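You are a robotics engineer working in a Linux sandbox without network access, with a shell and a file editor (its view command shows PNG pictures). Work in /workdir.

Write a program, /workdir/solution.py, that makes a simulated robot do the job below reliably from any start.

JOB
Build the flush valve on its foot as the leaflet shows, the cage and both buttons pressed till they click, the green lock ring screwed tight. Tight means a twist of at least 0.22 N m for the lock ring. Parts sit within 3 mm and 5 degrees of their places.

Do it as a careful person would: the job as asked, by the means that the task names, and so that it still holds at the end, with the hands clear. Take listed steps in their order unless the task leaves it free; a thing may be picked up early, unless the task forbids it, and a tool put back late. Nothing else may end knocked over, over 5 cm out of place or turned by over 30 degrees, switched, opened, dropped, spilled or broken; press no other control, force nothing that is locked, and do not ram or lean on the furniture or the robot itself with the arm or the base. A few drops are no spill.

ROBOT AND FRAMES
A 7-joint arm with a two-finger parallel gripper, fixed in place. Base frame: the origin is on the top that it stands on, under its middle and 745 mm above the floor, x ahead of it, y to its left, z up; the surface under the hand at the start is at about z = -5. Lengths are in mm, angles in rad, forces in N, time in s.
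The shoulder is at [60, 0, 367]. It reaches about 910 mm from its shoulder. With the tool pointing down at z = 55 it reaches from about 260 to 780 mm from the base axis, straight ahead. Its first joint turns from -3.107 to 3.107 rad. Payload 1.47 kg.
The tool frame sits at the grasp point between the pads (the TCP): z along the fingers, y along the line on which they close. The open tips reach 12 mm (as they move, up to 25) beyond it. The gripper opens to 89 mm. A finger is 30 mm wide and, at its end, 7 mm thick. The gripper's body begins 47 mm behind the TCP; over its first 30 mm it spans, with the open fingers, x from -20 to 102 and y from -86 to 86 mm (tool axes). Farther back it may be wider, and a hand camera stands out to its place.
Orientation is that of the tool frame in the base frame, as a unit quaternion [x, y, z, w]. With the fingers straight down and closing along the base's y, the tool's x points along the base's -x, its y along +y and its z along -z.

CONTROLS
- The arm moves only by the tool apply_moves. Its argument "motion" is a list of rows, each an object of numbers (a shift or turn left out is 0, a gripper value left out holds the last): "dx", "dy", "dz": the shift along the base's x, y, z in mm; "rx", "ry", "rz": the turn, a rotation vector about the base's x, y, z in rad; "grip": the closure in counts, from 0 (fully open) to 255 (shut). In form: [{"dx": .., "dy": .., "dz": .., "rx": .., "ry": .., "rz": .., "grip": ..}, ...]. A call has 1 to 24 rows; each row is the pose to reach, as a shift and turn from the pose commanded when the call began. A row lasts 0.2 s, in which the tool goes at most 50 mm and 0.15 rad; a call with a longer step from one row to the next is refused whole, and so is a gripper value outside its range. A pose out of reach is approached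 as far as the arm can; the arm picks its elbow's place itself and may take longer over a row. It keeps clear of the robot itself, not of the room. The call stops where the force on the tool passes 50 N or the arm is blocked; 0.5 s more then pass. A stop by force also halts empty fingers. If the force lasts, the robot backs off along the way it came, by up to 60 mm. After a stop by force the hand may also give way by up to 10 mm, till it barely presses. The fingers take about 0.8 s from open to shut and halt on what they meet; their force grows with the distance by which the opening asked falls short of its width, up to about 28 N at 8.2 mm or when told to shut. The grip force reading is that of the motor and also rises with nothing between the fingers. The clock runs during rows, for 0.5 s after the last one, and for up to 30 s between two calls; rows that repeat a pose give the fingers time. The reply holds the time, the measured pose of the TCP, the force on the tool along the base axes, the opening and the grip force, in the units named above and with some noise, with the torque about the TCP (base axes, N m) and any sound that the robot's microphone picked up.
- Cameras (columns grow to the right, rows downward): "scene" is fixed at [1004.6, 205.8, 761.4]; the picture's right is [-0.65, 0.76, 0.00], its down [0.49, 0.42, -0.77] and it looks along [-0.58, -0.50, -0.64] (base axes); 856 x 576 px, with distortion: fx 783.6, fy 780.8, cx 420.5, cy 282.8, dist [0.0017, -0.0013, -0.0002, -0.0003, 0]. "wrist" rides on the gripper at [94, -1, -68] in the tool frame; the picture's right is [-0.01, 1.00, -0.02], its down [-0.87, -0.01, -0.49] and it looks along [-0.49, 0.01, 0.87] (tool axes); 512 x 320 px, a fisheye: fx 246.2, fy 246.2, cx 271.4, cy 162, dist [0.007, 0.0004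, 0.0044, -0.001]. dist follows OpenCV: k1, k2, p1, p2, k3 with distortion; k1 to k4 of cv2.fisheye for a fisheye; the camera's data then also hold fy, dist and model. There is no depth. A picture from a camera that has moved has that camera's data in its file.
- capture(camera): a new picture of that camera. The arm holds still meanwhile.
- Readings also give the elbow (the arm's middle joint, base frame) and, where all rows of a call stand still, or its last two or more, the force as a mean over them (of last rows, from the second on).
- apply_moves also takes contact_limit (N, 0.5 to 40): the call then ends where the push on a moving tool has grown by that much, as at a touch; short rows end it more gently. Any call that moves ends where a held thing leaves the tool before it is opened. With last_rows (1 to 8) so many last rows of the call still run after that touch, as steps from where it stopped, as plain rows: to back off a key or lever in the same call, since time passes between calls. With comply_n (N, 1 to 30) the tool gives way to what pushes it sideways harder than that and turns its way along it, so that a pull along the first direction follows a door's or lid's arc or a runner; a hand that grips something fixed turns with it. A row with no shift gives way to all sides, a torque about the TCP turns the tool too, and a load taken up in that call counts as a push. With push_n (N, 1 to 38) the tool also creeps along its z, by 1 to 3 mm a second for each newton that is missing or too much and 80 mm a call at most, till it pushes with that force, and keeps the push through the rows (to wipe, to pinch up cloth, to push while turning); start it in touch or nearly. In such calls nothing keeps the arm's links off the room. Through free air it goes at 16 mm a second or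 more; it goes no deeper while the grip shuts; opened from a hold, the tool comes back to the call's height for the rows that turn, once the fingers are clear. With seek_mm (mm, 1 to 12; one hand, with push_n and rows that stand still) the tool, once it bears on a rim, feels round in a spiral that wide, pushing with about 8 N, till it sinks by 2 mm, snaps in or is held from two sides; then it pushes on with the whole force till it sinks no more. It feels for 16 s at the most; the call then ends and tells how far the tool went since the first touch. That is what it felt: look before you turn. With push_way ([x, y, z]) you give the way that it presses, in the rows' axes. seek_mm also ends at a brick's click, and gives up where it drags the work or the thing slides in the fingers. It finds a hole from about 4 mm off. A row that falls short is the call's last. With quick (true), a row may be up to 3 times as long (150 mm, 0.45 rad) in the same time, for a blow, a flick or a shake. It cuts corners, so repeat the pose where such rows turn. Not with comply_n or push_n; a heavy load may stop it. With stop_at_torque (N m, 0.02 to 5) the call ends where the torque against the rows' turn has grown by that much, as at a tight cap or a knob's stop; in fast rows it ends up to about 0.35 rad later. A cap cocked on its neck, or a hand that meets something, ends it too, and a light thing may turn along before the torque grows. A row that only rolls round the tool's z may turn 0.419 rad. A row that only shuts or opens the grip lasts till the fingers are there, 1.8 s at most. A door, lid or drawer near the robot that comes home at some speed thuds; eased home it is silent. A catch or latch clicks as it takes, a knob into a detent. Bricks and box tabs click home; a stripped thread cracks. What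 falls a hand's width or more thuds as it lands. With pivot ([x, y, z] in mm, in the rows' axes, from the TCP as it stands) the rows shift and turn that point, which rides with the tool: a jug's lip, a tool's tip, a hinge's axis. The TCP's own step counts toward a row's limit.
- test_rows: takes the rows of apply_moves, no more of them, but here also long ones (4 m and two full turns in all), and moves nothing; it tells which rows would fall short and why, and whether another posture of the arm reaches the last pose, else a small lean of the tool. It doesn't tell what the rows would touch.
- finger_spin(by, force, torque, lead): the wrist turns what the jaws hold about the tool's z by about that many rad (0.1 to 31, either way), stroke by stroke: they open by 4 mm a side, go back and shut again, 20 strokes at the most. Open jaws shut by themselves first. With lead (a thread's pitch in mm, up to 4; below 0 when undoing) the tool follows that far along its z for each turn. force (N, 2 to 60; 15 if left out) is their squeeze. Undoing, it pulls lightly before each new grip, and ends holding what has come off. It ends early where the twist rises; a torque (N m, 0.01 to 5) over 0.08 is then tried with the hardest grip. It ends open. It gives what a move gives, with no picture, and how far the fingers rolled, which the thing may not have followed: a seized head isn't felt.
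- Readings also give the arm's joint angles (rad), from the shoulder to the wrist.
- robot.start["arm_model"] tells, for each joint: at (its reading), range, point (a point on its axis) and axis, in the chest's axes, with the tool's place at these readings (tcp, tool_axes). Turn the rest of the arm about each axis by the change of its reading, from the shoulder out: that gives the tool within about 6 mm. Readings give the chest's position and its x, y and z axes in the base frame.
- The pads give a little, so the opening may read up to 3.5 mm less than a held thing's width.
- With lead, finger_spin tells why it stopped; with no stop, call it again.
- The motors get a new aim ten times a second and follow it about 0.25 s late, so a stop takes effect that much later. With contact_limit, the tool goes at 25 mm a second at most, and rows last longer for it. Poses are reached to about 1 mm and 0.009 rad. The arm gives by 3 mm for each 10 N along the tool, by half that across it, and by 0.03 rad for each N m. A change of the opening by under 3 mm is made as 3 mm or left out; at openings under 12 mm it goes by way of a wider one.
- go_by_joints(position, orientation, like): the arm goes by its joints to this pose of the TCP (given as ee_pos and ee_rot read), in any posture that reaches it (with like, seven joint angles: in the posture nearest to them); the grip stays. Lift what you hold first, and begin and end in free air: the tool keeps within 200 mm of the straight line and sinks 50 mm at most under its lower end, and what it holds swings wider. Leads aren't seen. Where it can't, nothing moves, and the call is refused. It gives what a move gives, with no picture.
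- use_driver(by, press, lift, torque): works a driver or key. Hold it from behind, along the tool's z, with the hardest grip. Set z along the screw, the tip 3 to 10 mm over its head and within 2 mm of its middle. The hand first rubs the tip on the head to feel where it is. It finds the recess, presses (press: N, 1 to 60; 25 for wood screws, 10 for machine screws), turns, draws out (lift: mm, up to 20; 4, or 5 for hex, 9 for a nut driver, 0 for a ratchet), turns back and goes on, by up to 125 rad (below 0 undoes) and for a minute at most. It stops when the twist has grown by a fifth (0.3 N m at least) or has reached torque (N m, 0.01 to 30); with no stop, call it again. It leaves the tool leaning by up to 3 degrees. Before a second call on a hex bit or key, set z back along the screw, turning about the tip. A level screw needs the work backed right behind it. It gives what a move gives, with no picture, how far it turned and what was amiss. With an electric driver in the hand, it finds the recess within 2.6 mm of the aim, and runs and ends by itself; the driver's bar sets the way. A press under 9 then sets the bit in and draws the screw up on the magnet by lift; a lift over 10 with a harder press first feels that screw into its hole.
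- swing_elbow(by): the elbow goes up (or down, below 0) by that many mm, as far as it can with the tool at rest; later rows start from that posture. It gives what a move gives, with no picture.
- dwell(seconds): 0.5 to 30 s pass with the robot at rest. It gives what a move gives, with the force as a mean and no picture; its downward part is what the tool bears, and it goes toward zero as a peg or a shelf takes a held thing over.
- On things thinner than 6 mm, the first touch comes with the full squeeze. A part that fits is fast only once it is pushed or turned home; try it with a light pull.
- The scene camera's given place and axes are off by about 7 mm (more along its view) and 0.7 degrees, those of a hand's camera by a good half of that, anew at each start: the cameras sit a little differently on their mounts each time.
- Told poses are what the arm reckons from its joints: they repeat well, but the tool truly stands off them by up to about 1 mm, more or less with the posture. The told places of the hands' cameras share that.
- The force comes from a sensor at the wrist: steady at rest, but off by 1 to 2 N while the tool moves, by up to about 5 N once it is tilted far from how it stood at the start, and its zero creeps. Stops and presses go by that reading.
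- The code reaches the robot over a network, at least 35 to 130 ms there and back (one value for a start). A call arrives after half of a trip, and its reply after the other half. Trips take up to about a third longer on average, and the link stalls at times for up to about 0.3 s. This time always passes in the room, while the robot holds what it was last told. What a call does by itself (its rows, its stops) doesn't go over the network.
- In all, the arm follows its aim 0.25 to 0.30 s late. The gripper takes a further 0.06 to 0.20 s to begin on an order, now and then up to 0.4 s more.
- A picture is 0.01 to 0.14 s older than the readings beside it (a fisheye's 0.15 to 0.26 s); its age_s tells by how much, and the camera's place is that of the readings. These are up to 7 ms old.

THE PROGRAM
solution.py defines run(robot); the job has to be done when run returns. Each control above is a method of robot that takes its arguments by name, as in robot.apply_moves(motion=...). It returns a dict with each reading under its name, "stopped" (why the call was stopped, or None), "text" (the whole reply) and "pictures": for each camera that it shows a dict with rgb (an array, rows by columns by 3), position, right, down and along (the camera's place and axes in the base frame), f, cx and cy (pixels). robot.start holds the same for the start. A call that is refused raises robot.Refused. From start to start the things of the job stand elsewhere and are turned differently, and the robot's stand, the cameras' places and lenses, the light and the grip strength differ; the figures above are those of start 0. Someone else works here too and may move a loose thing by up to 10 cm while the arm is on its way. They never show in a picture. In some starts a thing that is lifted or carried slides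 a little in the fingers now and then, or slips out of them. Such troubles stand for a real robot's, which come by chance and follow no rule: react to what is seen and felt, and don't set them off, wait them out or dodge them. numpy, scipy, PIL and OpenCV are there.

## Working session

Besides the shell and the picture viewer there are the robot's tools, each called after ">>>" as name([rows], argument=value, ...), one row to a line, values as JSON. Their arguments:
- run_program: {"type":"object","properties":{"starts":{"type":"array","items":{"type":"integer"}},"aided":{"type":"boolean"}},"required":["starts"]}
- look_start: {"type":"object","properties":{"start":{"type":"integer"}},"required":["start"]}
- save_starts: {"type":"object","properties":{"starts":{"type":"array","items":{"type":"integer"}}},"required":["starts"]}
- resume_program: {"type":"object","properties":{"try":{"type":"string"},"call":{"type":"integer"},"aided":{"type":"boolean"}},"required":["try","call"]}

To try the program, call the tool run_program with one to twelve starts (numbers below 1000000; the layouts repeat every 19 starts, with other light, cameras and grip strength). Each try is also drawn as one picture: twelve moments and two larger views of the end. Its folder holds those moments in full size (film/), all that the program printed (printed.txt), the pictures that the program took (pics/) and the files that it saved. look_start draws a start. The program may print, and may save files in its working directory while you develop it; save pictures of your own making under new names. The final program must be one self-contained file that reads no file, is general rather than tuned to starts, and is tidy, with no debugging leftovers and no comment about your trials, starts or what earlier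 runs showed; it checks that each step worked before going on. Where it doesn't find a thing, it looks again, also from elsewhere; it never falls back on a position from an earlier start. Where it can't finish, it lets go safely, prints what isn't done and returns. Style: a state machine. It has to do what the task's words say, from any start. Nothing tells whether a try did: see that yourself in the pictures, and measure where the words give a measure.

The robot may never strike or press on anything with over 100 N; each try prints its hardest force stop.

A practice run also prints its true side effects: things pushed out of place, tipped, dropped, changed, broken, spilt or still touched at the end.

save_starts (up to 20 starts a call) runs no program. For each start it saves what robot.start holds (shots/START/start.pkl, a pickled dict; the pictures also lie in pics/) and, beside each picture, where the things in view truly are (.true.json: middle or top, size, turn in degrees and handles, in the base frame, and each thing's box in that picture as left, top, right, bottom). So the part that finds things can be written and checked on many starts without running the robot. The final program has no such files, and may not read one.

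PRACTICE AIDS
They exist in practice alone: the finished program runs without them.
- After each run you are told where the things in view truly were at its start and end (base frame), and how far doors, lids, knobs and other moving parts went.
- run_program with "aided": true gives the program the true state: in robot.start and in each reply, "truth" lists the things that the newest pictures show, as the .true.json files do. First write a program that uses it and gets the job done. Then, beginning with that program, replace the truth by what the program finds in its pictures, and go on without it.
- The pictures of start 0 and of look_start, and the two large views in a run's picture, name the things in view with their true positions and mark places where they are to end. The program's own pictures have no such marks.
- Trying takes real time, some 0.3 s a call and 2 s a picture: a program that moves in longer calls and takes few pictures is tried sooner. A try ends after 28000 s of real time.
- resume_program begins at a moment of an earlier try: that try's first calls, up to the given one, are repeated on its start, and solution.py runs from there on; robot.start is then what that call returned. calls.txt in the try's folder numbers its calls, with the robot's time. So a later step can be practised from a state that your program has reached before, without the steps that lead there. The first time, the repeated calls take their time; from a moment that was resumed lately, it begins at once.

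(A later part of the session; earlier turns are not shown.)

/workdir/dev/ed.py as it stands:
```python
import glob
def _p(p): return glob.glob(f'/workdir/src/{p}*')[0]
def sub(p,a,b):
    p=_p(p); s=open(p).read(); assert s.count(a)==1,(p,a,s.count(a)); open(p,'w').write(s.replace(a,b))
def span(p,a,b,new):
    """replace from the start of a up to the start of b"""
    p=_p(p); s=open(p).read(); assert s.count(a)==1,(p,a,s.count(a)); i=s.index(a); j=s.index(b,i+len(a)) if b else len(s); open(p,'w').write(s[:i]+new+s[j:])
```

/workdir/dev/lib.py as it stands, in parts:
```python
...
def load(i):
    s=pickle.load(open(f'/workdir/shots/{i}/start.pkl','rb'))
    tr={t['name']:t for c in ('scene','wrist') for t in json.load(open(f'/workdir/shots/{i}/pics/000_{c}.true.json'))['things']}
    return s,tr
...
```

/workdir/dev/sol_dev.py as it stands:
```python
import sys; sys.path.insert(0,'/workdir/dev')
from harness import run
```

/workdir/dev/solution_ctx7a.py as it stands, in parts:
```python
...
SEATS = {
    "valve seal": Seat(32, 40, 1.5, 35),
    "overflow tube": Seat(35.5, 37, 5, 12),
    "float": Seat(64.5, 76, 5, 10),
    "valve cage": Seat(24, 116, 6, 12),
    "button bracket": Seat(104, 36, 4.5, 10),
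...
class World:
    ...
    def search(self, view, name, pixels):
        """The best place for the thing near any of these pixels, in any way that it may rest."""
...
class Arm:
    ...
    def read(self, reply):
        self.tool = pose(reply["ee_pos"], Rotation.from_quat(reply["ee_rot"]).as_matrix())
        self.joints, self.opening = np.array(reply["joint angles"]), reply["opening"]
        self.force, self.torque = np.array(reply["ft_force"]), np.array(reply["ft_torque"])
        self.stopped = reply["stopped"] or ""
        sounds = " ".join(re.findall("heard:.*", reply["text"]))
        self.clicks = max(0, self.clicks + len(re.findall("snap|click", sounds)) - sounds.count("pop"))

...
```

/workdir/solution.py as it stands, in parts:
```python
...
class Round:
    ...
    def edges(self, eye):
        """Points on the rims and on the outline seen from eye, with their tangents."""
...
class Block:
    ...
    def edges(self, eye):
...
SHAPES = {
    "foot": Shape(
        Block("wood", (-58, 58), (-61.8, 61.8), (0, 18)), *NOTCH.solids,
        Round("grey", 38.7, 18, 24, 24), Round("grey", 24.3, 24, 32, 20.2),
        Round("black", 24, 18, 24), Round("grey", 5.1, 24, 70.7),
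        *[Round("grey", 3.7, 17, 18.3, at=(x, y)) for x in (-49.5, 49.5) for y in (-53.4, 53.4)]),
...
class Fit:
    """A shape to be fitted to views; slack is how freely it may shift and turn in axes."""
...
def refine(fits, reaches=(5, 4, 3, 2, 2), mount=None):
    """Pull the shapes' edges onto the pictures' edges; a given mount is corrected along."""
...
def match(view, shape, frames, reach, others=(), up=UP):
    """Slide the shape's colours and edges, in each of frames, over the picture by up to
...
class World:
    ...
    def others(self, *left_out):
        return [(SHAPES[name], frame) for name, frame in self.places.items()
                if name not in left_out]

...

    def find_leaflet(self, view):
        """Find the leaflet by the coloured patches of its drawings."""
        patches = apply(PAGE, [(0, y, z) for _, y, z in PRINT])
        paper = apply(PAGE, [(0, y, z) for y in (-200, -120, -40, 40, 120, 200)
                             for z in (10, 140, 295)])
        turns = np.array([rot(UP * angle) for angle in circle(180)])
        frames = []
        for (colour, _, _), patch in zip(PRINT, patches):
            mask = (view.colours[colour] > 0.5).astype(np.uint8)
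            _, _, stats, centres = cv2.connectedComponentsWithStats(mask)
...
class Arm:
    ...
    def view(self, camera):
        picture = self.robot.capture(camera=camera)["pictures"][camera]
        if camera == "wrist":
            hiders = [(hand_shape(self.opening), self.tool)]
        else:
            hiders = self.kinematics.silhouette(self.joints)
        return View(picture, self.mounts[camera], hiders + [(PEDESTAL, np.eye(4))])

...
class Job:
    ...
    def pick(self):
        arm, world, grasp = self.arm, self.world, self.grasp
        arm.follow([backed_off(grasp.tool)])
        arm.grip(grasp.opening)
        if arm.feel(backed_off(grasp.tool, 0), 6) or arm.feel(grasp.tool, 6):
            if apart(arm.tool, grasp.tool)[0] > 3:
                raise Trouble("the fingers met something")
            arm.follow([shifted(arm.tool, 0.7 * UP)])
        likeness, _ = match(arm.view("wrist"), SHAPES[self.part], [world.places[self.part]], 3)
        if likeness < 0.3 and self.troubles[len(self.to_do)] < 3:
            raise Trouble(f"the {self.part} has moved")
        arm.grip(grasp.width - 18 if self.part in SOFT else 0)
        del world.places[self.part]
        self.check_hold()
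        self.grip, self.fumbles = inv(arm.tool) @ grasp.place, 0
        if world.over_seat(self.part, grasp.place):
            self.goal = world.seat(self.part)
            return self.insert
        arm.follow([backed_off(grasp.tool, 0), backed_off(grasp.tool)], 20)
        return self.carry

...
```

```bash
cd /workdir && cat > dev/e1.py <<'EOF'
from ed import *
sub('70','''        likeness, _ = match(arm.view("wrist"), SHAPES[self.part], [world.places[self.part]], 3)
        log("last look", likeness)  #DBG
        if likeness < 0.3 and self.troubles[len(self.to_do)] < 3:
''','''        if not world.still_there(arm.view("wrist"), self.part) and self.troubles[len(self.to_do)] < 3:
''')
sub('40','''    def find_leaflet(self, view):
''','''    def still_there(self, view, name):
        """Whether the picture shows the thing at its known place, by its colours or its edges."""
        shape, frame = SHAPES[name], self.places[name]
        fit = Fit(shape, frame, [view], [1, 1, 1, 0, 0, 0], others=self.others(name))
        refine([fit], (4, 3, 2))
        log("last look", fit.support, match(view, shape, [frame], 3)[0])  #DBG
        return fit.support > 0.5 or match(view, shape, [frame], 3)[0] > 0.3

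    def find_leaflet(self, view):
''')
EOF
./py e1.py && ./build && python3 -m pyflakes solution.py; awk 'length>104' solution.py; cp dev/sol_dev.py solution.py
```

```text
1905 solution.py
        best = match(view, SHAPES["valve cage"], [frame @ spin(angle) for angle in angles], 3, others)[1]
        clutter = cv2.remap(clutter, view.project(patches).astype(np.float32).reshape(len(spots), -1, 2),
        pixels = [view.project(apply(match(view, shape, frames, 40)[1], shape.middle)) for view in views]
        counts = np.interp(opening, [0, 8, 18.7, 36.9, 54, 71.8, WIDE], [255, 230, 200, 150, 100, 50, 0])
    for flip, lean, skew in itertools.product((1, -1), np.arange(-4, 5) * 0.22, np.arange(-3, 4) * 0.26):
python3.13: No module named pyflakes
```

>>> run_program(starts=[300,301,302,303,304,305,306,307,308,309,310,312])

```text
start 300: the program ran to its end; ended at 791 s after 360 calls; force stops 0; side effects: none; picture: runs/060_start300/film.png
truly, at the start (base frame, mm): valve seal middle [729.0, -462.0, -2.0], turned -116.0 degrees; overflow tube middle [658.0, -215.0, 43.0], turned 34.0 degrees; float middle [598.0, -229.0, 5.0], turned 161.0 degrees; button bracket middle [477.0, -108.0, 1.0], turned 171.0 degrees; valve cage middle [163.0, -265.0, 18.0], turned 176.0 degrees; lock ring middle [22.0, -281.0, 3.0], turned -6.0 degrees; full flush button middle [644.0, -425.0, -1.0], turned -31.0 degrees; half flush button middle [716.0, -382.0, -3.0], turned 86.0 degrees; leaflet middle [333.0, -549.0, 123.0], turned 175.0 degrees
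truly, at the end (base frame, mm): valve seal middle [377.0, -277.0, 30.0], turned -112.0 degrees; overflow tube middle [376.0, -278.0, 78.0], turned 40.0 degrees; button bracket middle [376.0, -266.0, 105.0], turned -177.0 degrees; valve cage middle [377.0, -275.0, 69.0], turned -176.0 degrees; lock ring middle [377.0, -278.0, 116.0], turned 47.0 degrees; full flush button middle [386.0, -234.0, 131.0], turned 14.0 degrees; half flush button middle [363.0, -235.0, 131.0], turned -59.0 degrees; leaflet middle [333.0, -549.0, 123.0], turned 175.0 degrees
pick: the part slipped out of the fingers
pick: the part slipped out of the fingers
carry: the part slipped out of the fingers
pick: the part slipped out of the fingers
The flush valve is built.

start 301: the program ran to its end; ended at 534 s after 238 calls; force stops 0; side effects: none; picture: runs/060_start301/film.png
truly, at the start (base frame, mm): valve seal middle [596.0, -379.0, 2.0], turned 153.0 degrees; overflow tube middle [331.0, -368.0, 47.0], turned -33.0 degrees; float middle [443.0, -346.0, 9.0], turned -19.0 degrees; button bracket middle [79.0, -246.0, 5.0], turned 52.0 degrees; valve cage middle [242.0, -91.0, 22.0], turned 49.0 degrees; lock ring middle [191.0, -289.0, 7.0], turned -77.0 degrees; full flush button middle [470.0, -177.0, 3.0], turned 103.0 degrees; half flush button middle [590.0, -217.0, 1.0], turned 17.0 degrees; button stand middle [670.0, -281.0, 8.0], turned -133.0 degrees
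truly, at the end (base frame, mm): valve seal middle [325.0, -267.0, 34.0], turned 158.0 degrees; overflow tube middle [325.0, -268.0, 82.0], turned -27.0 degrees; button bracket middle [324.0, -254.0, 109.0], turned -174.0 degrees; valve cage middle [325.0, -264.0, 73.0], turned -174.0 degrees; lock ring middle [325.0, -267.0, 120.0], turned -81.0 degrees; full flush button middle [332.0, -222.0, 135.0], turned 175.0 degrees; half flush button middle [309.0, -224.0, 135.0], turned -81.0 degrees; leaflet middle [307.0, -559.0, 128.0], turned -174.0 degrees
The flush valve is built.

start 302: the program ran to its end; ended at 523 s after 232 calls; force stops 0; side effects: none; picture: runs/060_start302/film.png
truly, at the start (base frame, mm): valve seal middle [202.0, -291.0, 6.0], turned -136.0 degrees; overflow tube middle [571.0, -131.0, 51.0], turned -112.0 degrees; float middle [711.0, -140.0, 13.0], turned 6.0 degrees; button bracket middle [438.0, -223.0, 9.0], turned -174.0 degrees; valve cage middle [263.0, -26.0, 25.0], turned 126.0 degrees; lock ring middle [27.0, -155.0, 11.0], turned -137.0 degrees; full flush button middle [428.0, -51.0, 7.0], turned 54.0 degrees; half flush button middle [502.0, -103.0, 5.0], turned 64.0 degrees; leaflet middle [315.0, -433.0, 131.0], turned 177.0 degrees
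truly, at the end (base frame, mm): valve seal middle [314.0, -177.0, 38.0], turned -134.0 degrees; overflow tube middle [314.0, -177.0, 86.0], turned -110.0 degrees; button bracket middle [314.0, -164.0, 113.0], turned -178.0 degrees; valve cage middle [314.0, -174.0, 77.0], turned -178.0 degrees; lock ring middle [314.0, -177.0, 124.0], turned -140.0 degrees; full flush button middle [325.0, -132.0, 139.0], turned 6.0 degrees; half flush button middle [302.0, -132.0, 139.0], turned 58.0 degrees; leaflet middle [315.0, -433.0, 131.0], turned 177.0 degrees; button stand middle [577.0, -241.0, 12.0], turned 161.0 degrees
The flush valve is built.

start 303: the program ran to its end; ended at 535 s after 232 calls; force stops 0; side effects: none; picture: runs/060_start303/film.png
truly, at the start (base frame, mm): valve seal middle [525.0, 31.0, -2.0], turned 154.0 degrees; overflow tube middle [457.0, 167.0, 43.0], turned 168.0 degrees; float middle [308.0, -316.0, 5.0], turned 157.0 degrees; button bracket middle [378.0, -261.0, 1.0], turned -144.0 degrees; valve cage middle [96.0, -285.0, 18.0], turned -155.0 degrees; lock ring middle [219.0, -133.0, 3.0], turned 171.0 degrees; full flush button middle [507.0, -155.0, -1.0], turned -19.0 degrees; half flush button middle [689.0, -43.0, -3.0], turned -21.0 degrees; button stand middle [621.0, 45.0, 4.0], turned -120.0 degrees
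truly, at the end (base frame, mm): valve seal middle [366.0, -139.0, 30.0], turned 150.0 degrees; overflow tube middle [366.0, -139.0, 78.0], turned 162.0 degrees; button bracket middle [357.0, -129.0, 105.0], turned -140.0 degrees; valve cage middle [364.0, -137.0, 69.0], turned -139.0 degrees; lock ring middle [366.0, -139.0, 116.0], turned 157.0 degrees; full flush button middle [346.0, -98.0, 131.0], turned 50.0 degrees; half flush button middle [328.0, -112.0, 131.0], turned 82.0 degrees; leaflet middle [557.0, -349.0, 124.0], turned -135.0 degrees
The flush valve is built.

start 304: the program ran to its end; ended at 631 s after 285 calls; force stops 0; side effects: none; picture: runs/060_start304/film.png
truly, at the start (base frame, mm): valve seal middle [470.0, -300.0, 7.0], turned -91.0 degrees; overflow tube middle [632.0, -485.0, 52.0], turned -149.0 degrees; float middle [476.0, -178.0, 13.0], turned -116.0 degrees; button bracket middle [340.0, -104.0, 9.0], turned -23.0 degrees; valve cage middle [206.0, -423.0, 26.0], turned -98.0 degrees; lock ring middle [217.0, -298.0, 11.0], turned 122.0 degrees; full flush button middle [747.0, -338.0, 8.0], turned -124.0 degrees; half flush button middle [291.0, -217.0, 6.0], turned 147.0 degrees; leaflet middle [307.0, -573.0, 132.0], turned -180.0 degrees
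truly, at the end (base frame, mm): valve seal middle [348.0, -304.0, 39.0], turned -95.0 degrees; overflow tube middle [348.0, -304.0, 87.0], turned -155.0 degrees; button bracket middle [349.0, -292.0, 114.0], turned 175.0 degrees; valve cage middle [348.0, -301.0, 78.0], turned 175.0 degrees; lock ring middle [348.0, -304.0, 125.0], turned 111.0 degrees; full flush button middle [363.0, -262.0, 140.0], turned -61.0 degrees; half flush button middle [340.0, -260.0, 140.0], turned 59.0 degrees; leaflet middle [307.0, -573.0, 132.0], turned -180.0 degrees
carry: the part slipped out of the fingers
The flush valve is built.

start 305: the program ran to its end; ended at 642 s after 277 calls; force stops 0; side effects: none; picture: runs/060_start305/film.png
truly, at the start (base frame, mm): valve seal middle [401.0, -38.0, -2.0], turned 75.0 degrees; overflow tube middle [555.0, -154.0, 43.0], turned -22.0 degrees; float middle [370.0, -133.0, 5.0], turned 1.0 degrees; button bracket middle [37.0, -362.0, 1.0], turned 149.0 degrees; valve cage middle [241.0, -338.0, 19.0], turned 39.0 degrees; lock ring middle [171.0, -256.0, 3.0], turned -94.0 degrees; full flush button middle [420.0, -272.0, -1.0], turned -15.0 degrees; half flush button middle [622.0, -329.0, -3.0], turned 112.0 degrees
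truly, at the end (base frame, mm): valve seal middle [299.0, -236.0, 30.0], turned 78.0 degrees; overflow tube middle [300.0, -236.0, 78.0], turned -18.0 degrees; button bracket middle [298.0, -223.0, 105.0], turned -176.0 degrees; valve cage middle [299.0, -232.0, 69.0], turned -175.0 degrees; lock ring middle [299.0, -235.0, 116.0], turned -95.0 degrees; full flush button middle [307.0, -191.0, 131.0], turned 32.0 degrees; half flush button middle [284.0, -193.0, 131.0], turned 54.0 degrees; leaflet middle [392.0, -496.0, 124.0], turned -174.0 degrees; button stand middle [538.0, -267.0, 4.0], turned -135.0 degrees
The flush valve is built.

start 306: the program ran to its end; ended at 554 s after 240 calls; force stops 0; side effects: none; picture: runs/060_start306/film.png
truly, at the start (base frame, mm): valve seal middle [333.0, -439.0, 0.0], turned 80.0 degrees; overflow tube middle [518.0, -461.0, 45.0], turned 71.0 degrees; float middle [486.0, -292.0, 6.0], turned 59.0 degrees; button bracket middle [192.0, -216.0, 2.0], turned -164.0 degrees; valve cage middle [10.0, -336.0, 19.0], turned 166.0 degrees; lock ring middle [289.0, -236.0, 4.0], turned 114.0 degrees; full flush button middle [648.0, -183.0, 0.0], turned 75.0 degrees; half flush button middle [429.0, -438.0, -2.0], turned -22.0 degrees; leaflet middle [410.0, -631.0, 125.0], turned 177.0 degrees
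truly, at the end (base frame, mm): valve seal middle [342.0, -339.0, 32.0], turned 80.0 degrees; overflow tube middle [342.0, -339.0, 80.0], turned 70.0 degrees; button bracket middle [343.0, -326.0, 106.0], turned 177.0 degrees; valve cage middle [342.0, -336.0, 70.0], turned 177.0 degrees; lock ring middle [342.0, -339.0, 117.0], turned 105.0 degrees; full flush button middle [356.0, -295.0, 132.0], turned 1.0 degrees; half flush button middle [333.0, -294.0, 132.0], turned 53.0 degrees
The flush valve is built.

start 307: the program ran to its end; ended at 554 s after 235 calls; force stops 0; side effects: none; picture: runs/060_start307/film.png
truly, at the start (base frame, mm): valve seal middle [506.0, 504.0, 6.0], turned 145.0 degrees; overflow tube middle [110.0, 311.0, 51.0], turned 65.0 degrees; float middle [294.0, 387.0, 12.0], turned -148.0 degrees; button bracket middle [408.0, 329.0, 8.0], turned -134.0 degrees; valve cage middle [213.0, 108.0, 25.0], turned 8.0 degrees; lock ring middle [403.0, 154.0, 10.0], turned 51.0 degrees; full flush button middle [66.0, 447.0, 6.0], turned 35.0 degrees; half flush button middle [189.0, 414.0, 4.0], turned -74.0 degrees; leaflet middle [570.0, 221.0, 131.0], turned -92.0 degrees
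truly, at the end (base frame, mm): valve seal middle [276.0, 254.0, 38.0], turned 148.0 degrees; overflow tube middle [276.0, 255.0, 86.0], turned 67.0 degrees; button bracket middle [264.0, 254.0, 112.0], turned -89.0 degrees; valve cage middle [273.0, 254.0, 76.0], turned -88.0 degrees; lock ring middle [276.0, 254.0, 123.0], turned 43.0 degrees; full flush button middle [232.0, 265.0, 138.0], turned 118.0 degrees; half flush button middle [232.0, 242.0, 138.0], turned 140.0 degrees; leaflet middle [570.0, 221.0, 131.0], turned -92.0 degrees
The flush valve is built.

start 308: the program ran to its end; ended at 525 s after 240 calls; force stops 0; side effects: none; picture: runs/060_start308/film.png
truly, at the start (base frame, mm): valve seal middle [727.0, -209.0, 7.0], turned -178.0 degrees; overflow tube middle [664.0, -336.0, 52.0], turned -27.0 degrees; float middle [275.0, -365.0, 14.0], turned -122.0 degrees; button bracket middle [498.0, -195.0, 10.0], turned -122.0 degrees; valve cage middle [312.0, -197.0, 26.0], turned 145.0 degrees; lock ring middle [599.0, -194.0, 12.0], turned 54.0 degrees; full flush button middle [624.0, -252.0, 8.0], turned 100.0 degrees; half flush button middle [404.0, -326.0, 6.0], turned 138.0 degrees
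truly, at the end (base frame, mm): valve seal middle [510.0, -321.0, 39.0], turned -175.0 degrees; overflow tube middle [510.0, -321.0, 87.0], turned -25.0 degrees; button bracket middle [510.0, -309.0, 114.0], turned -177.0 degrees; valve cage middle [510.0, -318.0, 78.0], turned -177.0 degrees; lock ring middle [510.0, -321.0, 125.0], turned 29.0 degrees; full flush button middle [520.0, -276.0, 140.0], turned -150.0 degrees; half flush button middle [497.0, -278.0, 140.0], turned 75.0 degrees
The flush valve is built.

start 309: the program ran to its end; ended at 299 s after 154 calls; force stops 0; side effects: none; picture: runs/060_start309/film.png
truly, at the start (base frame, mm): valve seal middle [702.0, -81.0, -1.0], turned -105.0 degrees; overflow tube middle [873.0, -354.0, 44.0], turned 19.0 degrees; float middle [579.0, -318.0, 5.0], turned -9.0 degrees; button bracket middle [398.0, -272.0, 1.0], turned 53.0 degrees; valve cage middle [327.0, -135.0, 18.0], turned -51.0 degrees; lock ring middle [485.0, -3.0, 3.0], turned -180.0 degrees; full flush button middle [580.0, -512.0, -1.0], turned 154.0 degrees; half flush button middle [562.0, -246.0, -2.0], turned -37.0 degrees; leaflet middle [321.0, -416.0, 124.0], turned 144.0 degrees
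truly, at the end (base frame, mm): valve seal middle [488.0, -200.0, 31.0], turned -100.0 degrees; overflow tube middle [873.0, -354.0, 44.0], turned 19.0 degrees; float middle [579.0, -318.0, 5.0], turned -9.0 degrees; button bracket middle [398.0, -272.0, 1.0], turned 53.0 degrees; valve cage middle [327.0, -135.0, 18.0], turned -51.0 degrees; lock ring middle [485.0, -3.0, 3.0], turned -180.0 degrees; full flush button middle [580.0, -512.0, -1.0], turned 154.0 degrees; half flush button middle [562.0, -246.0, -2.0], turned -37.0 degrees; leaflet middle [321.0, -416.0, 124.0], turned 144.0 degrees
approach: no way to take the overflow tube
approach: no way to take the overflow tube
approach: no way to take the overflow tube
approach: no way to take the overflow tube
approach: no way to take the overflow tube
approach: no way to take the overflow tube
approach: no way to take the overflow tube
approach: no way to take the overflow tube
approach: no way to take the overflow tube
approach: no way to take the overflow tube
approach: no way to take the overflow tube
approach: no way to take the overflow tube
approach: no way to take the overflow tube
approach: no way to take the overflow tube
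approach: no way to take the overflow tube
Not done: overflow tube, float, valve cage, button bracket, lock ring, half flush button, full flush button

start 310: the program ran to its end; ended at 700 s after 324 calls; force stops 1, the hardest at 139 N; side effects: none; picture: runs/060_start310/film.png
truly, at the start (base frame, mm): valve seal middle [539.0, -203.0, 4.0], turned 139.0 degrees; overflow tube middle [484.0, -282.0, 49.0], turned 95.0 degrees; float middle [312.0, -58.0, 11.0], turned 154.0 degrees; button bracket middle [177.0, -139.0, 7.0], turned 172.0 degrees; valve cage middle [204.0, -272.0, 25.0], turned -33.0 degrees; lock ring middle [409.0, -293.0, 9.0], turned -5.0 degrees; full flush button middle [336.0, -187.0, 5.0], turned 48.0 degrees; half flush button middle [457.0, -163.0, 3.0], turned 64.0 degrees; button stand middle [620.0, -362.0, 10.0], turned 121.0 degrees; leaflet middle [232.0, -475.0, 129.0], turned 169.0 degrees
truly, at the end (base frame, mm): valve seal middle [313.0, -257.0, 36.0], turned 122.0 degrees; overflow tube middle [313.0, -257.0, 84.0], turned 91.0 degrees; button bracket middle [314.0, -245.0, 111.0], turned 175.0 degrees; valve cage middle [313.0, -254.0, 75.0], turned 175.0 degrees; lock ring middle [312.0, -257.0, 122.0], turned -80.0 degrees; full flush button middle [328.0, -215.0, 137.0], turned 22.0 degrees; half flush button middle [305.0, -213.0, 137.0], turned 67.0 degrees; leaflet middle [232.0, -475.0, 129.0], turned 169.0 degrees
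insert: the valve seal does not go in
insert: the valve seal does not go in
The flush valve is built.

start 312: the program ran to its end; ended at 581 s after 260 calls; force stops 0; side effects: none; picture: runs/060_start312/film.png
truly, at the start (base frame, mm): valve seal middle [516.0, 27.0, 5.0], turned -167.0 degrees; overflow tube middle [637.0, -538.0, 50.0], turned -109.0 degrees; float middle [694.0, -196.0, 12.0], turned -1.0 degrees; button bracket middle [341.0, -120.0, 8.0], turned 52.0 degrees; valve cage middle [692.0, -321.0, 24.0], turned 23.0 degrees; lock ring middle [797.0, -142.0, 10.0], turned 125.0 degrees; full flush button middle [497.0, -293.0, 6.0], turned 176.0 degrees; half flush button middle [786.0, -359.0, 4.0], turned -161.0 degrees; leaflet middle [367.0, -407.0, 130.0], turned 143.0 degrees
truly, at the end (base frame, mm): valve seal middle [546.0, -235.0, 37.0], turned -163.0 degrees; overflow tube middle [546.0, -236.0, 85.0], turned -105.0 degrees; button bracket middle [554.0, -227.0, 112.0], turned 140.0 degrees; valve cage middle [548.0, -234.0, 76.0], turned 140.0 degrees; lock ring middle [546.0, -236.0, 123.0], turned 119.0 degrees; full flush button middle [583.0, -210.0, 138.0], turned 147.0 degrees; half flush button middle [565.0, -195.0, 138.0], turned 74.0 degrees; leaflet middle [367.0, -407.0, 130.0], turned 143.0 degrees
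The flush valve is built.
```

```bash
cd /workdir; ./sm '060_start310' | head -8; grep -n "force\b.*stopp\|stopped.*force\|limit" runs/060_start310/log.txt | grep -v TOUCH | grep stopped | cut -c1-330 | head; ./lg 060_start310 | sed -n '/== pick/,$p' | head -70 | cut -c1-230
```

```text
## 060_start310
29 seal mount 17: L0.96 H0.84/0.83 f37.8 f37.7 s38.6 f38.8 
   !insert the valve seal does not go in H0.50/0.58 SLID(7,7) H0.78/0.80 f37.1 f36.9 s32.0 f32.0 s27.0 f27.0 s25.9 f26.0 
   !insert the valve seal does not go in H0.54/0.69 SLID(7,6) d0.9 
73 seal mount 17: L0.96 H0.83/0.84 f37.3 f37.2 s-0.6 f-0.7 V0.86/0.87/0.7 
94 tube mount 28: L0.69 H0.69/0.77 f-0.5 V0.82/0.86/-0.2 
112 float mount 48: L0.98 H0.89/0.85 f0.2 V0.70/0.98/0.8 
133 cage stand 58: L0.89 H0.39/0.75 SLID(3,1) d0.5 
133:   # 42 apply {'push_n': 35, 'seek_mm': 4, 'n': 3} 94.00 [311.7, -257.2, 96.9] F [-1.7, -1.1, 5.3] o 16.70 mean force: [-1.17, 1.86, 6.66] / the tool went since the first touch: [-0.8, 0.2, 1.4] / stops so far: 1, the hardest at 139 N / stopped in row 3: the force on the tool passed its limit at 139 N (the readings are from 
156:   # 53 apply {'push_n': 35, 'seek_mm': 4, 'n': 3} 111.20 [320.3, -266.1, 93.3] F [-1.7, 2.0, -0.3] o 16.70 mean force: [-1.1, 0.9, 16.13] / the tool went since the first touch: [2.5, -3.2, -6.1] / stops so far: 1, the hardest at 139 N / stopped in row 3: it sank and bears again, or is held from two sides; the commanded pose
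160:   # 55 apply {'push_n': 35, 'seek_mm': 4, 'n': 3} 119.40 [319.4, -264.7, 88.1] F [-0.8, 0.6, 0.4] o 17.60 mean force: [-1.75, 1.83, 9.34] / the tool went since the first touch: [-1.3, 1.4, -5.1] / stops so far: 1, the hardest at 139 N / stopped in row 3: it sank and bears again, or is held from two sides; the commanded pose
164:   # 57 apply {'push_n': 35, 'seek_mm': 4, 'n': 3} 128.90 [318.7, -264.8, 87.2] F [-0.7, 0.5, 0.7] o 17.60 mean force: [-1.17, 1.85, 8.75] / the tool went since the first touch: [-0.8, 0.1, -0.8] / stops so far: 1, the hardest at 139 N / stopped in row 3: it sank and bears again, or is held from two sides; the commanded pose
233:   # 86 apply {'push_n': 35, 'seek_mm': 4, 'n': 3} 179.20 [312.1, -256.5, 57.2] F [-0.4, 0.3, 1.3] o 18.00 mean force: [-1.62, 1.78, 11.4] / the tool went since the first touch: [-0.2, 0.6, -38.2] / stops so far: 1, the hardest at 139 N / stopped in row 3: it sank and bears again, or is held from two sides; the commanded pos
512:   # 210 apply {'push_n': 10, 'seek_mm': 4, 'n': 3} 419.50 [312.2, -256.1, 124.0] F [0.0, 0.6, 0.5] o 53.60 mean force: [-1.88, 1.69, 5.46] / the tool went since the first touch: [-0.5, 1.1, -26.1] / stops so far: 1, the hardest at 139 N / stopped in row 3: it sank and bears again, or is held from two sides; the commanded po
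557:   # 231 apply {'push_n': 10, 'seek_mm': 4, 'n': 3} 453.30 [312.1, -256.0, 150.0] F [0.5, -0.2, 0.7] o 49.10 mean force: [-0.79, 1.79, 6.75] / the tool went since the first touch: [-0.6, 1.5, -10.4] / stops so far: 1, the hardest at 139 N / stopped in row 3: it sank and bears again, or is held from two sides; the commanded p
567:   # 236 finge {'by': 31, 'force': 20, 'torque': 0.35, 'lead': 2} 545.20 [312.1, -256.7, 147.0] F [0.0, 0.3, 0.3] o 73.30 mean force: [-0.09, 0.42, 0.15] / stops so far: 1, the hardest at 139 N / fingers rolled: 1.082 / strokes: 3 / stopped: the twist at the wrist rose to the torque asked for
== pick ['valve seal'] call 29 cpu 27
last look 0.92 0.96
picked 15.70 [ 0.46 -0.02 29.6 ] [ 0. -0. -1.]
== carry ['valve seal'] call 36 cpu 27
in hand 0.84 [ 0.83 -0.02  0.  ] slid 0.83 [1.68 1.17] 
== insert ['valve seal'] call 39 cpu 27
feel [-0.2  -0.35 37.8 ]
feel [-0.2  -0.45 37.7 ]
   # 42 apply {'push_n': 35, 'seek_mm': 4, 'n': 3} 94.00 [311.7, -257.2, 96.9] F [-1.7, -1.1, 5.3] o 16.70 mean force: [-1.17, 1.86, 6.66] / went: [-0.8, 0.2, 1.4] / stops so far: 1, the hardest at 139 N / stopped in row 3: the fo
seek [-0.38 -0.51 38.6 ]
   # 43 apply {'contact_limit': 5, 'n': 17} 94.90 [311.7, -257.2, 97.1] F [-0.4, -1.1, 1.1] o 16.40 stops so far: 1, the hardest at 139 N / stopped in row 2: TOUCH
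feel [-0.35 -0.46 38.8 ]
TROUBLE insert ['valve seal'] the valve seal does not go in 
== recover ['valve seal'] call 43 cpu 27
   # 44 dwell {'seconds': 1.5} 96.90 [311.8, -256.9, 97.1] F [-0.6, -0.5, 0.3] o 16.00 mean force: [-0.69, -0.76, 0.6] / stops so far: 1, the hardest at 139 N
   # 45 apply {'n': 6} 98.70 [311.9, -256.7, 118.1] F [-0.1, 0.6, -1.0] o 16.00 stops so far: 1, the hardest at 139 N
== carry ['valve seal'] call 45 cpu 27
   # 46 apply {'n': 2} 99.80 [311.9, -256.6, 117.9] F [0.1, 0.4, -0.6] o 16.00 stops so far: 1, the hardest at 139 N
in hand 0.50 [ 1.04 -0.78 -0.  ] slid 0.58 [6.79 6.82] SLID
   # 48 apply {'n': 5} 101.70 [317.3, -262.9, 122.8] F [-0.4, 0.4, -0.4] o 16.00 stops so far: 1, the hardest at 139 N
in hand 0.78 [-0.19 -0.1  -0.  ] slid 0.80 [1.18 0.91] 
   # 50 apply {'n': 4} 103.50 [317.3, -262.7, 114.4] F [0.1, 0.5, -0.3] o 15.70 stops so far: 1, the hardest at 139 N
== insert ['valve seal'] call 50 cpu 28
   # 51 apply {'contact_limit': 5, 'n': 21} 105.60 [317.7, -262.8, 99.8] F [-0.3, 0.5, -0.3] o 16.00 stops so far: 1, the hardest at 139 N / stopped in row 8: TOUCH
feel [ 0.17  0.39 37.07]
   # 52 apply {'contact_limit': 5, 'n': 17} 106.90 [317.8, -263.0, 99.6] F [-0.2, 0.1, 0.1] o 16.00 stops so far: 1, the hardest at 139 N / stopped in row 3: TOUCH
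feel [ 0.27  0.19 36.87]
   # 53 apply {'push_n': 35, 'seek_mm': 4, 'n': 3} 111.20 [320.3, -266.1, 93.3] F [-1.7, 2.0, -0.3] o 16.70 mean force: [-1.1, 0.9, 16.13] / went: [2.5, -3.2, -6.1] / stops so far: 1, the hardest at 139 N / stopped in row 3: SANK
seek [-0.46  0.26 32.  ]
   # 54 apply {'contact_limit': 5, 'n': 15} 112.40 [320.5, -266.2, 93.3] F [-2.6, 1.5, 1.0] o 17.30 stops so far: 1, the hardest at 139 N / stopped in row 3: TOUCH
feel [-0.32  0.18 32.02]
   # 55 apply {'push_n': 35, 'seek_mm': 4, 'n': 3} 119.40 [319.4, -264.7, 88.1] F [-0.8, 0.6, 0.4] o 17.60 mean force: [-1.75, 1.83, 9.34] / went: [-1.3, 1.4, -5.1] / stops so far: 1, the hardest at 139 N / stopped in row 3: SANK
seek [-1.51  2.13 26.98]
   # 56 apply {'contact_limit': 5, 'n': 13} 120.60 [319.4, -264.8, 88.1] F [-0.5, 0.2, 0.0] o 17.60 stops so far: 1, the hardest at 139 N / stopped in row 3: TOUCH
feel [-1.47  2.11 26.99]
   # 57 apply {'push_n': 35, 'seek_mm': 4, 'n': 3} 128.90 [318.7, -264.8, 87.2] F [-0.7, 0.5, 0.7] o 17.60 mean force: [-1.17, 1.85, 8.75] / went: [-0.8, 0.1, -0.8] / stops so far: 1, the hardest at 139 N / stopped in row 3: SANK
seek [-1.32  2.27 25.92]
   # 58 apply {'contact_limit': 5, 'n': 13} 130.10 [318.7, -264.8, 87.3] F [-0.5, 0.6, 0.2] o 17.60 stops so far: 1, the hardest at 139 N / stopped in row 3: TOUCH
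feel [-1.32  2.27 26.02]
TROUBLE insert ['valve seal'] the valve seal does not go in 
== recover ['valve seal'] call 58 cpu 28
   # 59 dwell {'seconds': 1.5} 132.20 [318.7, -264.8, 87.3] F [-0.5, 0.5, 0.1] o 17.60 mean force: [-0.39, 0.53, -0.05] / stops so far: 1, the hardest at 139 N
   # 60 apply {'n': 8} 134.30 [318.1, -265.1, 121.0] F [0.1, 0.3, -0.9] o 17.60 stops so far: 1, the hardest at 139 N
== carry ['valve seal'] call 60 cpu 28
   # 61 apply {'n': 20} 139.00 [592.0, -197.2, 75.6] F [0.1, 0.2, -0.3] o 17.60 stops so far: 1, the hardest at 139 N
in hand 0.54 [ 3.12 -0.09 -0.  ] slid 0.69 [7.12 5.92] SLID
   # 63 apply {'n': 4} 140.80 [589.5, -194.5, 61.0] F [0.0, 0.3, -0.3] o 17.60 stops so far: 1, the hardest at 139 N
== set_down ['valve seal'] call 63 cpu 28
   # 64 apply {'contact_limit': 3, 'n': 18} 144.50 [589.3, -194.6, 25.2] F [-0.3, 0.6, 0.0] o 17.60 stops so far: 1, the hardest at 139 N / stopped in row 16: TOUCH
down 0.92
   # 65 apply {'n': 1, 'grip': 175} 145.90 [589.3, -194.6, 25.1] F [-0.3, 0.1, -0.5] o 27.50 mean force: [-0.26, 0.12, -0.21] / stops so far: 1, the hardest at 139 N
   # 66 apply {'n': 6} 147.70 [589.7, -195.8, 94.6] F [0.2, 0.4, -0.7] o 27.50 stops so far: 1, the hardest at 139 N
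== locate ['valve seal'] call 67 cpu 29
== inspect ['valve seal'] call 68 cpu 29
   # 69 apply {'n': 5} 150.30 [565.4, -177.2, 134.1] F [-0.2, 0.7, 0.0] o 27.50 stops so far: 1, the hardest at 139 N
== approach ['valve seal'] call 70 cpu 30
grasp valve seal mount 17.80 cost 0.32 2.98 play 18.00 z [ 0. -0. -1.] x [ 0.87 -0.5   0.  ]
   # 71 apply {'n': 5} 152.70 [586.6, -190.9, 95.9] F [0.0, 0.4, -0.1] o 27.50 stops so far: 1, the hardest at 139 N
   # 72 apply {'n': 1, 'grip': 153} 153.70 [586.6, -190.9, 95.9] F [0.0, 0.5, -0.3] o 35.60 mean force: [0.05, 0.2, -0.21] / stops so far: 1, the hardest at 139 N
grasp valve seal mount 17.80 cost 0.00 2.66 play 18.00 z [-0. -0. -1.] x [ 0.87 -0.5   0.  ]
== pick ['valve seal'] call 73 cpu 31
   # 74 apply {'n': 2} 155.60 [586.4, -192.1, 96.1] F [-0.4, 0.1, -0.2] o 35.60 stops so far: 1, the hardest at 139 N
   # 75 apply {'n': 1, 'grip': 153} 156.40 [586.3, -192.0, 96.1] F [-0.2, 0.1, -0.2] o 35.60 mean force: [-0.1, 0.12, -0.3] / stops so far: 1, the hardest at 139 N
   # 76 apply {'contact_limit': 6, 'n': 16} 160.20 [586.3, -191.2, 41.3] F [0.2, 0.3, -0.4] o 35.60 stops so far: 1, the hardest at 139 N
   # 77 apply {'contact_limit': 6, 'n': 6} 162.00 [585.7, -191.1, 25.8] F [0.1, 0.3, -0.4] o 35.60 stops so far: 1, the hardest at 139 N
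last look 0.90 0.96
   # 79 apply {'n': 1, 'grip': 255} 163.30 [585.6, -191.1, 25.8] F [0.1, 0.3, 0.0] o 18.00 mean force: [0.12, 0.27, -0.26] / stops so far: 1, the hardest at 139 N
picked 18.00 [ 0.51  0.09 29.1 ] [ 0.  0. -1.]
   # 80 apply {'n': 7} 165.30 [586.3, -191.4, 96.5] F [0.2, 0.1, -0.4] o 18.00 stops so far: 1, the hardest at 139 N
== carry ['valve seal'] call 80 cpu 31
```

View /workdir/runs/060_start309/pics/000_scene.png

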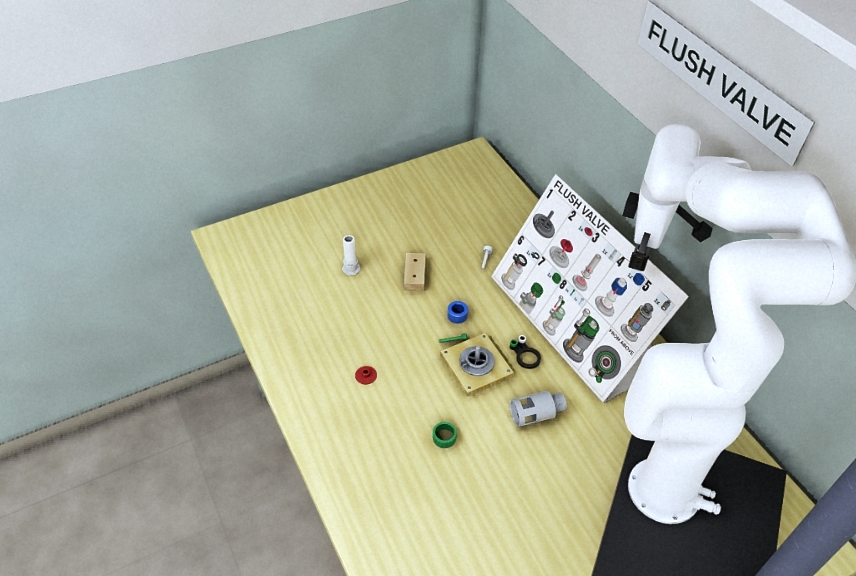

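```bash
cd /workdir && sed -n 112,136p runs/060_start310/log.txt | cut -c1-420; cat > dev/t_lay.py <<'EOF'
from lib import *
import collections
D=collections.defaultdict(list)
for i in range(120):
    s,tr=load(i)
    k=tuple((np.array(tr['overflow tube']['centre'][:2])/10).round()) if 'overflow tube' in tr else None
    far=max((round(norm(np.array(t['centre'][:2])-[60,0])),n) for n,t in tr.items() if n in SEATS)
    D[i%19,k].append((i,far))
for k in sorted(D,key=lambda k:k[0]): print(k[0],k[1] and [int(x) for x in k[1]],[i for i,_ in D[k]],D[k][0][1])
EOF
./py t_lay.py
```

```text
== pick ['valve seal'] call 29 cpu 27
   # 30 apply {'n': 2} 73.20 [539.5, -202.6, 95.8] F [0.1, 0.7, -0.5] o 36.00 
   # 31 apply {'n': 1, 'grip': 153} 74.00 [539.5, -202.5, 95.8] F [0.1, 0.7, -0.4] o 36.00 mean force: [0.17, 0.69, -0.44]
   # 32 apply {'contact_limit': 6, 'n': 16} 77.80 [538.7, -202.6, 41.4] F [-0.1, 0.3, 0.0] o 36.00 
   # 33 apply {'contact_limit': 6, 'n': 6} 79.70 [538.3, -202.5, 26.2] F [0.0, 0.2, -0.5] o 36.00 
   view 34 wrist
last look 0.92 0.96
   # 35 apply {'n': 1, 'grip': 255} 81.00 [538.3, -202.4, 26.3] F [0.2, 0.3, 0.1] o 15.70 mean force: [-0.03, 0.37, -0.18]
picked 15.70 [ 0.46 -0.02 29.6 ] [ 0. -0. -1.]
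   # 36 apply {'n': 7} 83.00 [538.8, -202.5, 96.0] F [0.1, 0.2, -0.2] o 16.00 
== carry ['valve seal'] call 36 cpu 27
way 160.00 spare 5.80 20.80 q [-0.8   0.1   0.    2.65  0.01  0.39  0.06]
   # 37 apply {'n': 17} 87.00 [310.9, -257.0, 117.8] F [-0.2, 0.2, -0.3] o 16.00 
   view 38 wrist
in hand 0.84 [ 0.83 -0.02  0.  ] slid 0.83 [1.68 1.17] 
   # 39 apply {'n': 2} 88.50 [312.2, -257.5, 110.4] F [-0.3, 0.4, -0.2] o 16.00 
== insert ['valve seal'] call 39 cpu 27
   # 40 apply {'contact_limit': 5, 'n': 22} 90.70 [311.8, -257.2, 96.1] F [0.1, 0.5, 0.4] o 16.40 stopped in row 8: TOUCH
feel [-0.2  -0.35 37.8 ]
   # 41 apply {'contact_limit': 5, 'n': 17} 91.90 [311.8, -257.3, 96.0] F [-0.7, 0.5, 1.5] o 15.70 stopped in row 3: TOUCH
feel [-0.2  -0.45 37.7 ]
   # 42 apply {'push_n': 35, 'seek_mm': 4, 'n': 3} 94.00 [311.7, -257.2, 96.9] F [-1.7, -1.1, 5.3] o 16.70 mean force: [-1.17, 1.86, 6.66] / the tool went since the first touch: [-0.8, 0.2, 1.4] / stops so far: 1, the hardest at 139 N / stopped in row 3: the force on the tool passed its limit at 139 N (the readings are from after the stop); the commanded pose is now the measured one
seek [-0.38 -0.51 38.6 ]
   # 43 apply {'contact_limit': 5, 'n': 17} 94.90 [311.7, -257.2, 97.1] F [-0.4, -1.1, 1.1] o 16.40 stops so far: 1, the hardest at 139 N / stopped in row 2: TOUCH
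feel [-0.35 -0.46 38.8 ]
0 [63, -48] [0, 19, 38, 57, 76, 95, 114] (766, 'full flush button')
1 [56, -15] [1, 20, 39, 58, 77, 96, 115] (651, 'half flush button')
2 [52, -46] [2, 21, 40, 59, 78, 97, 116] (650, 'overflow tube')
3 [14, -49] [3, 41, 98, 117] (744, 'lock ring')
3 [11, 31] [22, 60, 79] (673, 'valve seal')
4 [66, -34] [4, 23, 42, 61, 80, 99, 118] (699, 'valve seal')
5 [22, 10] [5, 24, 62, 81, 100, 119] (711, 'valve cage')
5 [53, 46] [43] (662, 'overflow tube')
6 [48, -28] [6, 25, 63, 82, 101] (520, 'valve seal')
6 [54, 14] [44] (522, 'valve seal')
7 [69, 11] [7, 26, 45, 64, 83, 102] (729, 'half flush button')
8 [64, -54] [8, 27, 46, 65, 84, 103] (810, 'half flush button')
9 [64, -18] [9, 28, 47, 66, 85, 104] (606, 'overflow tube')
10 [37, -41] [10, 29, 48, 86, 105] (779, 'half flush button')
10 [55, -3] [67] (756, 'half flush button')
11 [17, 49] [11, 49, 68, 87, 106] (766, 'half flush button')
11 [56, -9] [30] (762, 'half flush button')
12 [21, -5] [12, 31, 50, 69, 88, 107] (467, 'half flush button')
13 [27, -3] [13, 32, 51, 70, 89, 108] (613, 'full flush button')
14 [58, -21] [14, 33, 52, 71, 90, 109] (604, 'full flush button')
15 [66, -22] [15, 34, 53, 72, 91, 110] (813, 'valve seal')
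16 [48, 10] [16] (724, 'half flush button')
16 [49, -3] [35, 54] (649, 'valve seal')
16 [50, -10] [73, 111] (715, 'valve seal')
16 [33, -37] [92] (656, 'valve seal')
17 [57, -13] [17, 36, 55, 74, 93, 112] (666, 'float')
18 [46, 17] [18, 37, 56, 75, 94, 113] (630, 'half flush button')
```

```bash
cd /workdir && for R in runs/0[2-6]*; do [ -f $R/log.txt ] || continue; python3 - $R <<'EOF'
import sys,re
R=sys.argv[1]; L=open(R+'/log.txt').read().split('\n'); on=0; out=[]
for l in L:
    if l.startswith('=='): on="['valve seal']" in l
    if not on: continue
    if l.startswith('picked'): out.append('|o'+l.split()[1])
    if l[:4] in('feel','seek'): out.append(l[0]+'%.0f'%float(re.findall(r'-?\d+\.?\d*',l)[-1]))
    if 'seek_mm' in l:
        out.append('(n%s o%s F%s%s)'%(re.search(r"push_n': (\d+)",l)[1],re.search(r' o ([\d.]+)',l)[1][:4],(re.search(r'mean force: \[.*?, .*?, (.*?)\]',l) or [0,'?'])[1][:4],' LIMIT' if 'passed its limit' in l else ''))
s=' '.join(out)
if 's' in s: print(R[5:],s[:260])
EOF
done; grep -l "passed its limit" runs/*/log.txt
```

```text
023_start0 |o17.30 f38 (n35 o17.3 F11.9) s-1
023_start1 |o18.00 f37 (n35 o18.0 F12.3) s-1
023_start5 |o14.80 f37 (n35 o18.0 F11.2) s-1
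024_start2 |o18.00 f34 f34 (n35 o18.0 F13.8) s-1 f-2
024_start3 |o17.80 f38 f37 (n35 o17.8 F10.1) s-1 f-1
024_start4 |o17.90 f38 f38 (n35 o17.9 F13.5) s-1 f-1
024_start6 |o15.10 f28 f28 (n35 o15.1 F8.26 LIMIT) s28 f28 f28 f28 (n35 o15.9 F8.06) s28 f28 |o15.90 f38 f38 (n35 o17.6 F10.3) s-1 f-1
024_start8 |o17.70 f38 f38 (n35 o17.7 F9.94) s-1 f-1
024_start9 |o18.10 f38 f38 (n35 o18.1 F12.9) s-1 f-1
025_start10 |o17.90 f38 f38 (n35 o17.9 F10.0) s-1 f-1
025_start11 |o16.40 f38 f38 (n35 o17.6 F11.2) s-1 f-2
025_start12 |o16.40 f38 f37 (n35 o17.6 F11.1) s-1 f-1
025_start3 |o18.10 |o17.80 f38 f38 (n35 o17.8 F10.4) s-1 f-1
025_start6 |o15.90 f37 f37 (n35 o17.6 F11.9) s-1 f-1
025_start8 |o17.70 f38 f38 (n35 o17.7 F11.0) s-1 f-1
029_start32 |o17.60 f36 f36 (n35 o17.3 F14.4) s1 f1
046_start15 |o15.70 |o18.00 f37 f36 (n35 o18.0 F13.1) s-1 f-1
046_start17 |o17.20 f34 f34 (n35 o17.2 F11.9) s-1 f-1
046_start18 |o15.60 f37 f37 (n35 o17.6 F14.5) s-1 f-1
046_start26 |o15.90 f37 f37 (n35 o18.1 F13.8) s-2 f-2
046_start33 |o17.60 f37 f37 (n35 o17.6 F12.8) s-2 f-2
046_start35 |o17.70 f37 f37 (n35 o17.7 F12.6) s-2 f-2
048_start14 |o18.10 |o17.60 |o17.60 f34 f33 (n35 o17.2 F9.06 LIMIT) s-2 f-2
049_start22 |o17.70 f38 f38 (n35 o17.7 F12.5) s-1 f-1
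049_start23 |o18.00 f38 f38 (n35 o18.0 F13.2) s-1 f-1
049_start30 |o16.40 |o17.70 f36 f36 (n35 o17.1 F12.4) s-1 f-1
049_start43 |o17.90 f37 f37 (n35 o17.9 F13.2) s-1 f-1
049_start44 |o15.70 f33 f33 (n35 o18.1 F12.5) s-2 f-2
049_start54 |o17.60 f38 f38 (n35 o17.6 F11.6) s-1 f-1
053_start117 |o17.70 f38 f38 (n35 o17.7 F12.1) s-1 f-1
053_start30 |o16.40 f37 f37 (n35 o17.7 F14.3) s-1 f-1
053_start44 |o15.70 f33 f32 (n35 o18.1 F11.7) s-1 f-1
053_start54 |o17.60 f37 f37 (n35 o17.6 F13.5) s-1 f-1
053_start60 |o17.60 f37 f37 (n35 o17.6 F11.1) s-1 f-1
053_start67 |o17.90 f37 f37 (n35 o17.7 F11.8) s-1 f-1
053_start81 |o15.00 f37 f36 (n35 o18.0 F12.0) s-2 f-2
054_start16 |o18.10 |o31.20 |o31.20 |o18.10 |o17.70 f35 f35 (n35 o17.7 F11.9) s-1 f-1
055_start2 |o18.00 |o16.80 f34 f33 (n35 o17.7 F11.3) s-1 f-1
055_start9 |o18.10 |o17.80 f38 f38 (n35 o17.8 F14.4) s-1 f-1
056_start23 |o17.60 f38 f38 (n35 o17.6 F11.8) s-2 f-2
056_start60 |o17.60 f37 f37 (n35 o17.6 F11.6) s-1 f-1
057_start32 |o17.60 f37 f37 (n35 o17.6 F12.4) s-1 f-1
057_start5 |o17.30 f34 f34 (n35 o17.3 F11.8) s-1 f-1
060_start300 |o15.20 |o15.50 f38 f37 (n35 o18.1 F14.3) s-1 f-1
060_start301 |o17.70 f38 f38 (n35 o17.7 F12.2) s-1 f-1
060_start302 |o17.70 f37 f37 (n35 o17.7 F10.1) s-1 f-1
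060_start303 |o15.60 f38 f38 (n35 o17.9 F13.2) s-1 f-1
060_start304 |o17.60 f36 f36 (n35 o17.2 F14.6) s-1 f-1
060_start305 |o18.10 f35 f35 (n35 o18.1 F9.57) s-0 f-0
060_start306 |o18.10 f37 f37 (n35 o18.1 F12.6) s-1 f-1
060_start307 |o17.70 f38 f38 (n35 o17.7 F13.0) s-1 f-1
060_start308 |o17.90 f38 f38 (n35 o17.9 F11.4) s-1 f-1
060_start309 |o17.20 f37 f34 f34 (n35 o17.2 F11.8) s-0 f-0
060_start310 |o15.70 f38 f38 (n35 o16.7 F6.66 LIMIT) s39 f39 f37 f37 (n35 o16.7 F16.1) s32 f32 (n35 o17.6 F9.34) s27 f27 (n35 o17.6 F8.75) s26 f26 |o18.00 f37 f37 (n35 o18.0 F11.4) s-1 f-1
060_start312 |o17.60 f36 f36 (n35 o17.6 F12.4) s-1 f-1
runs/009_start14/log.txt
runs/024_start6/log.txt
runs/027_start13/log.txt
runs/027_start14/log.txt
runs/048_start14/log.txt
runs/049_start44/log.txt
runs/060_start310/log.txt
```

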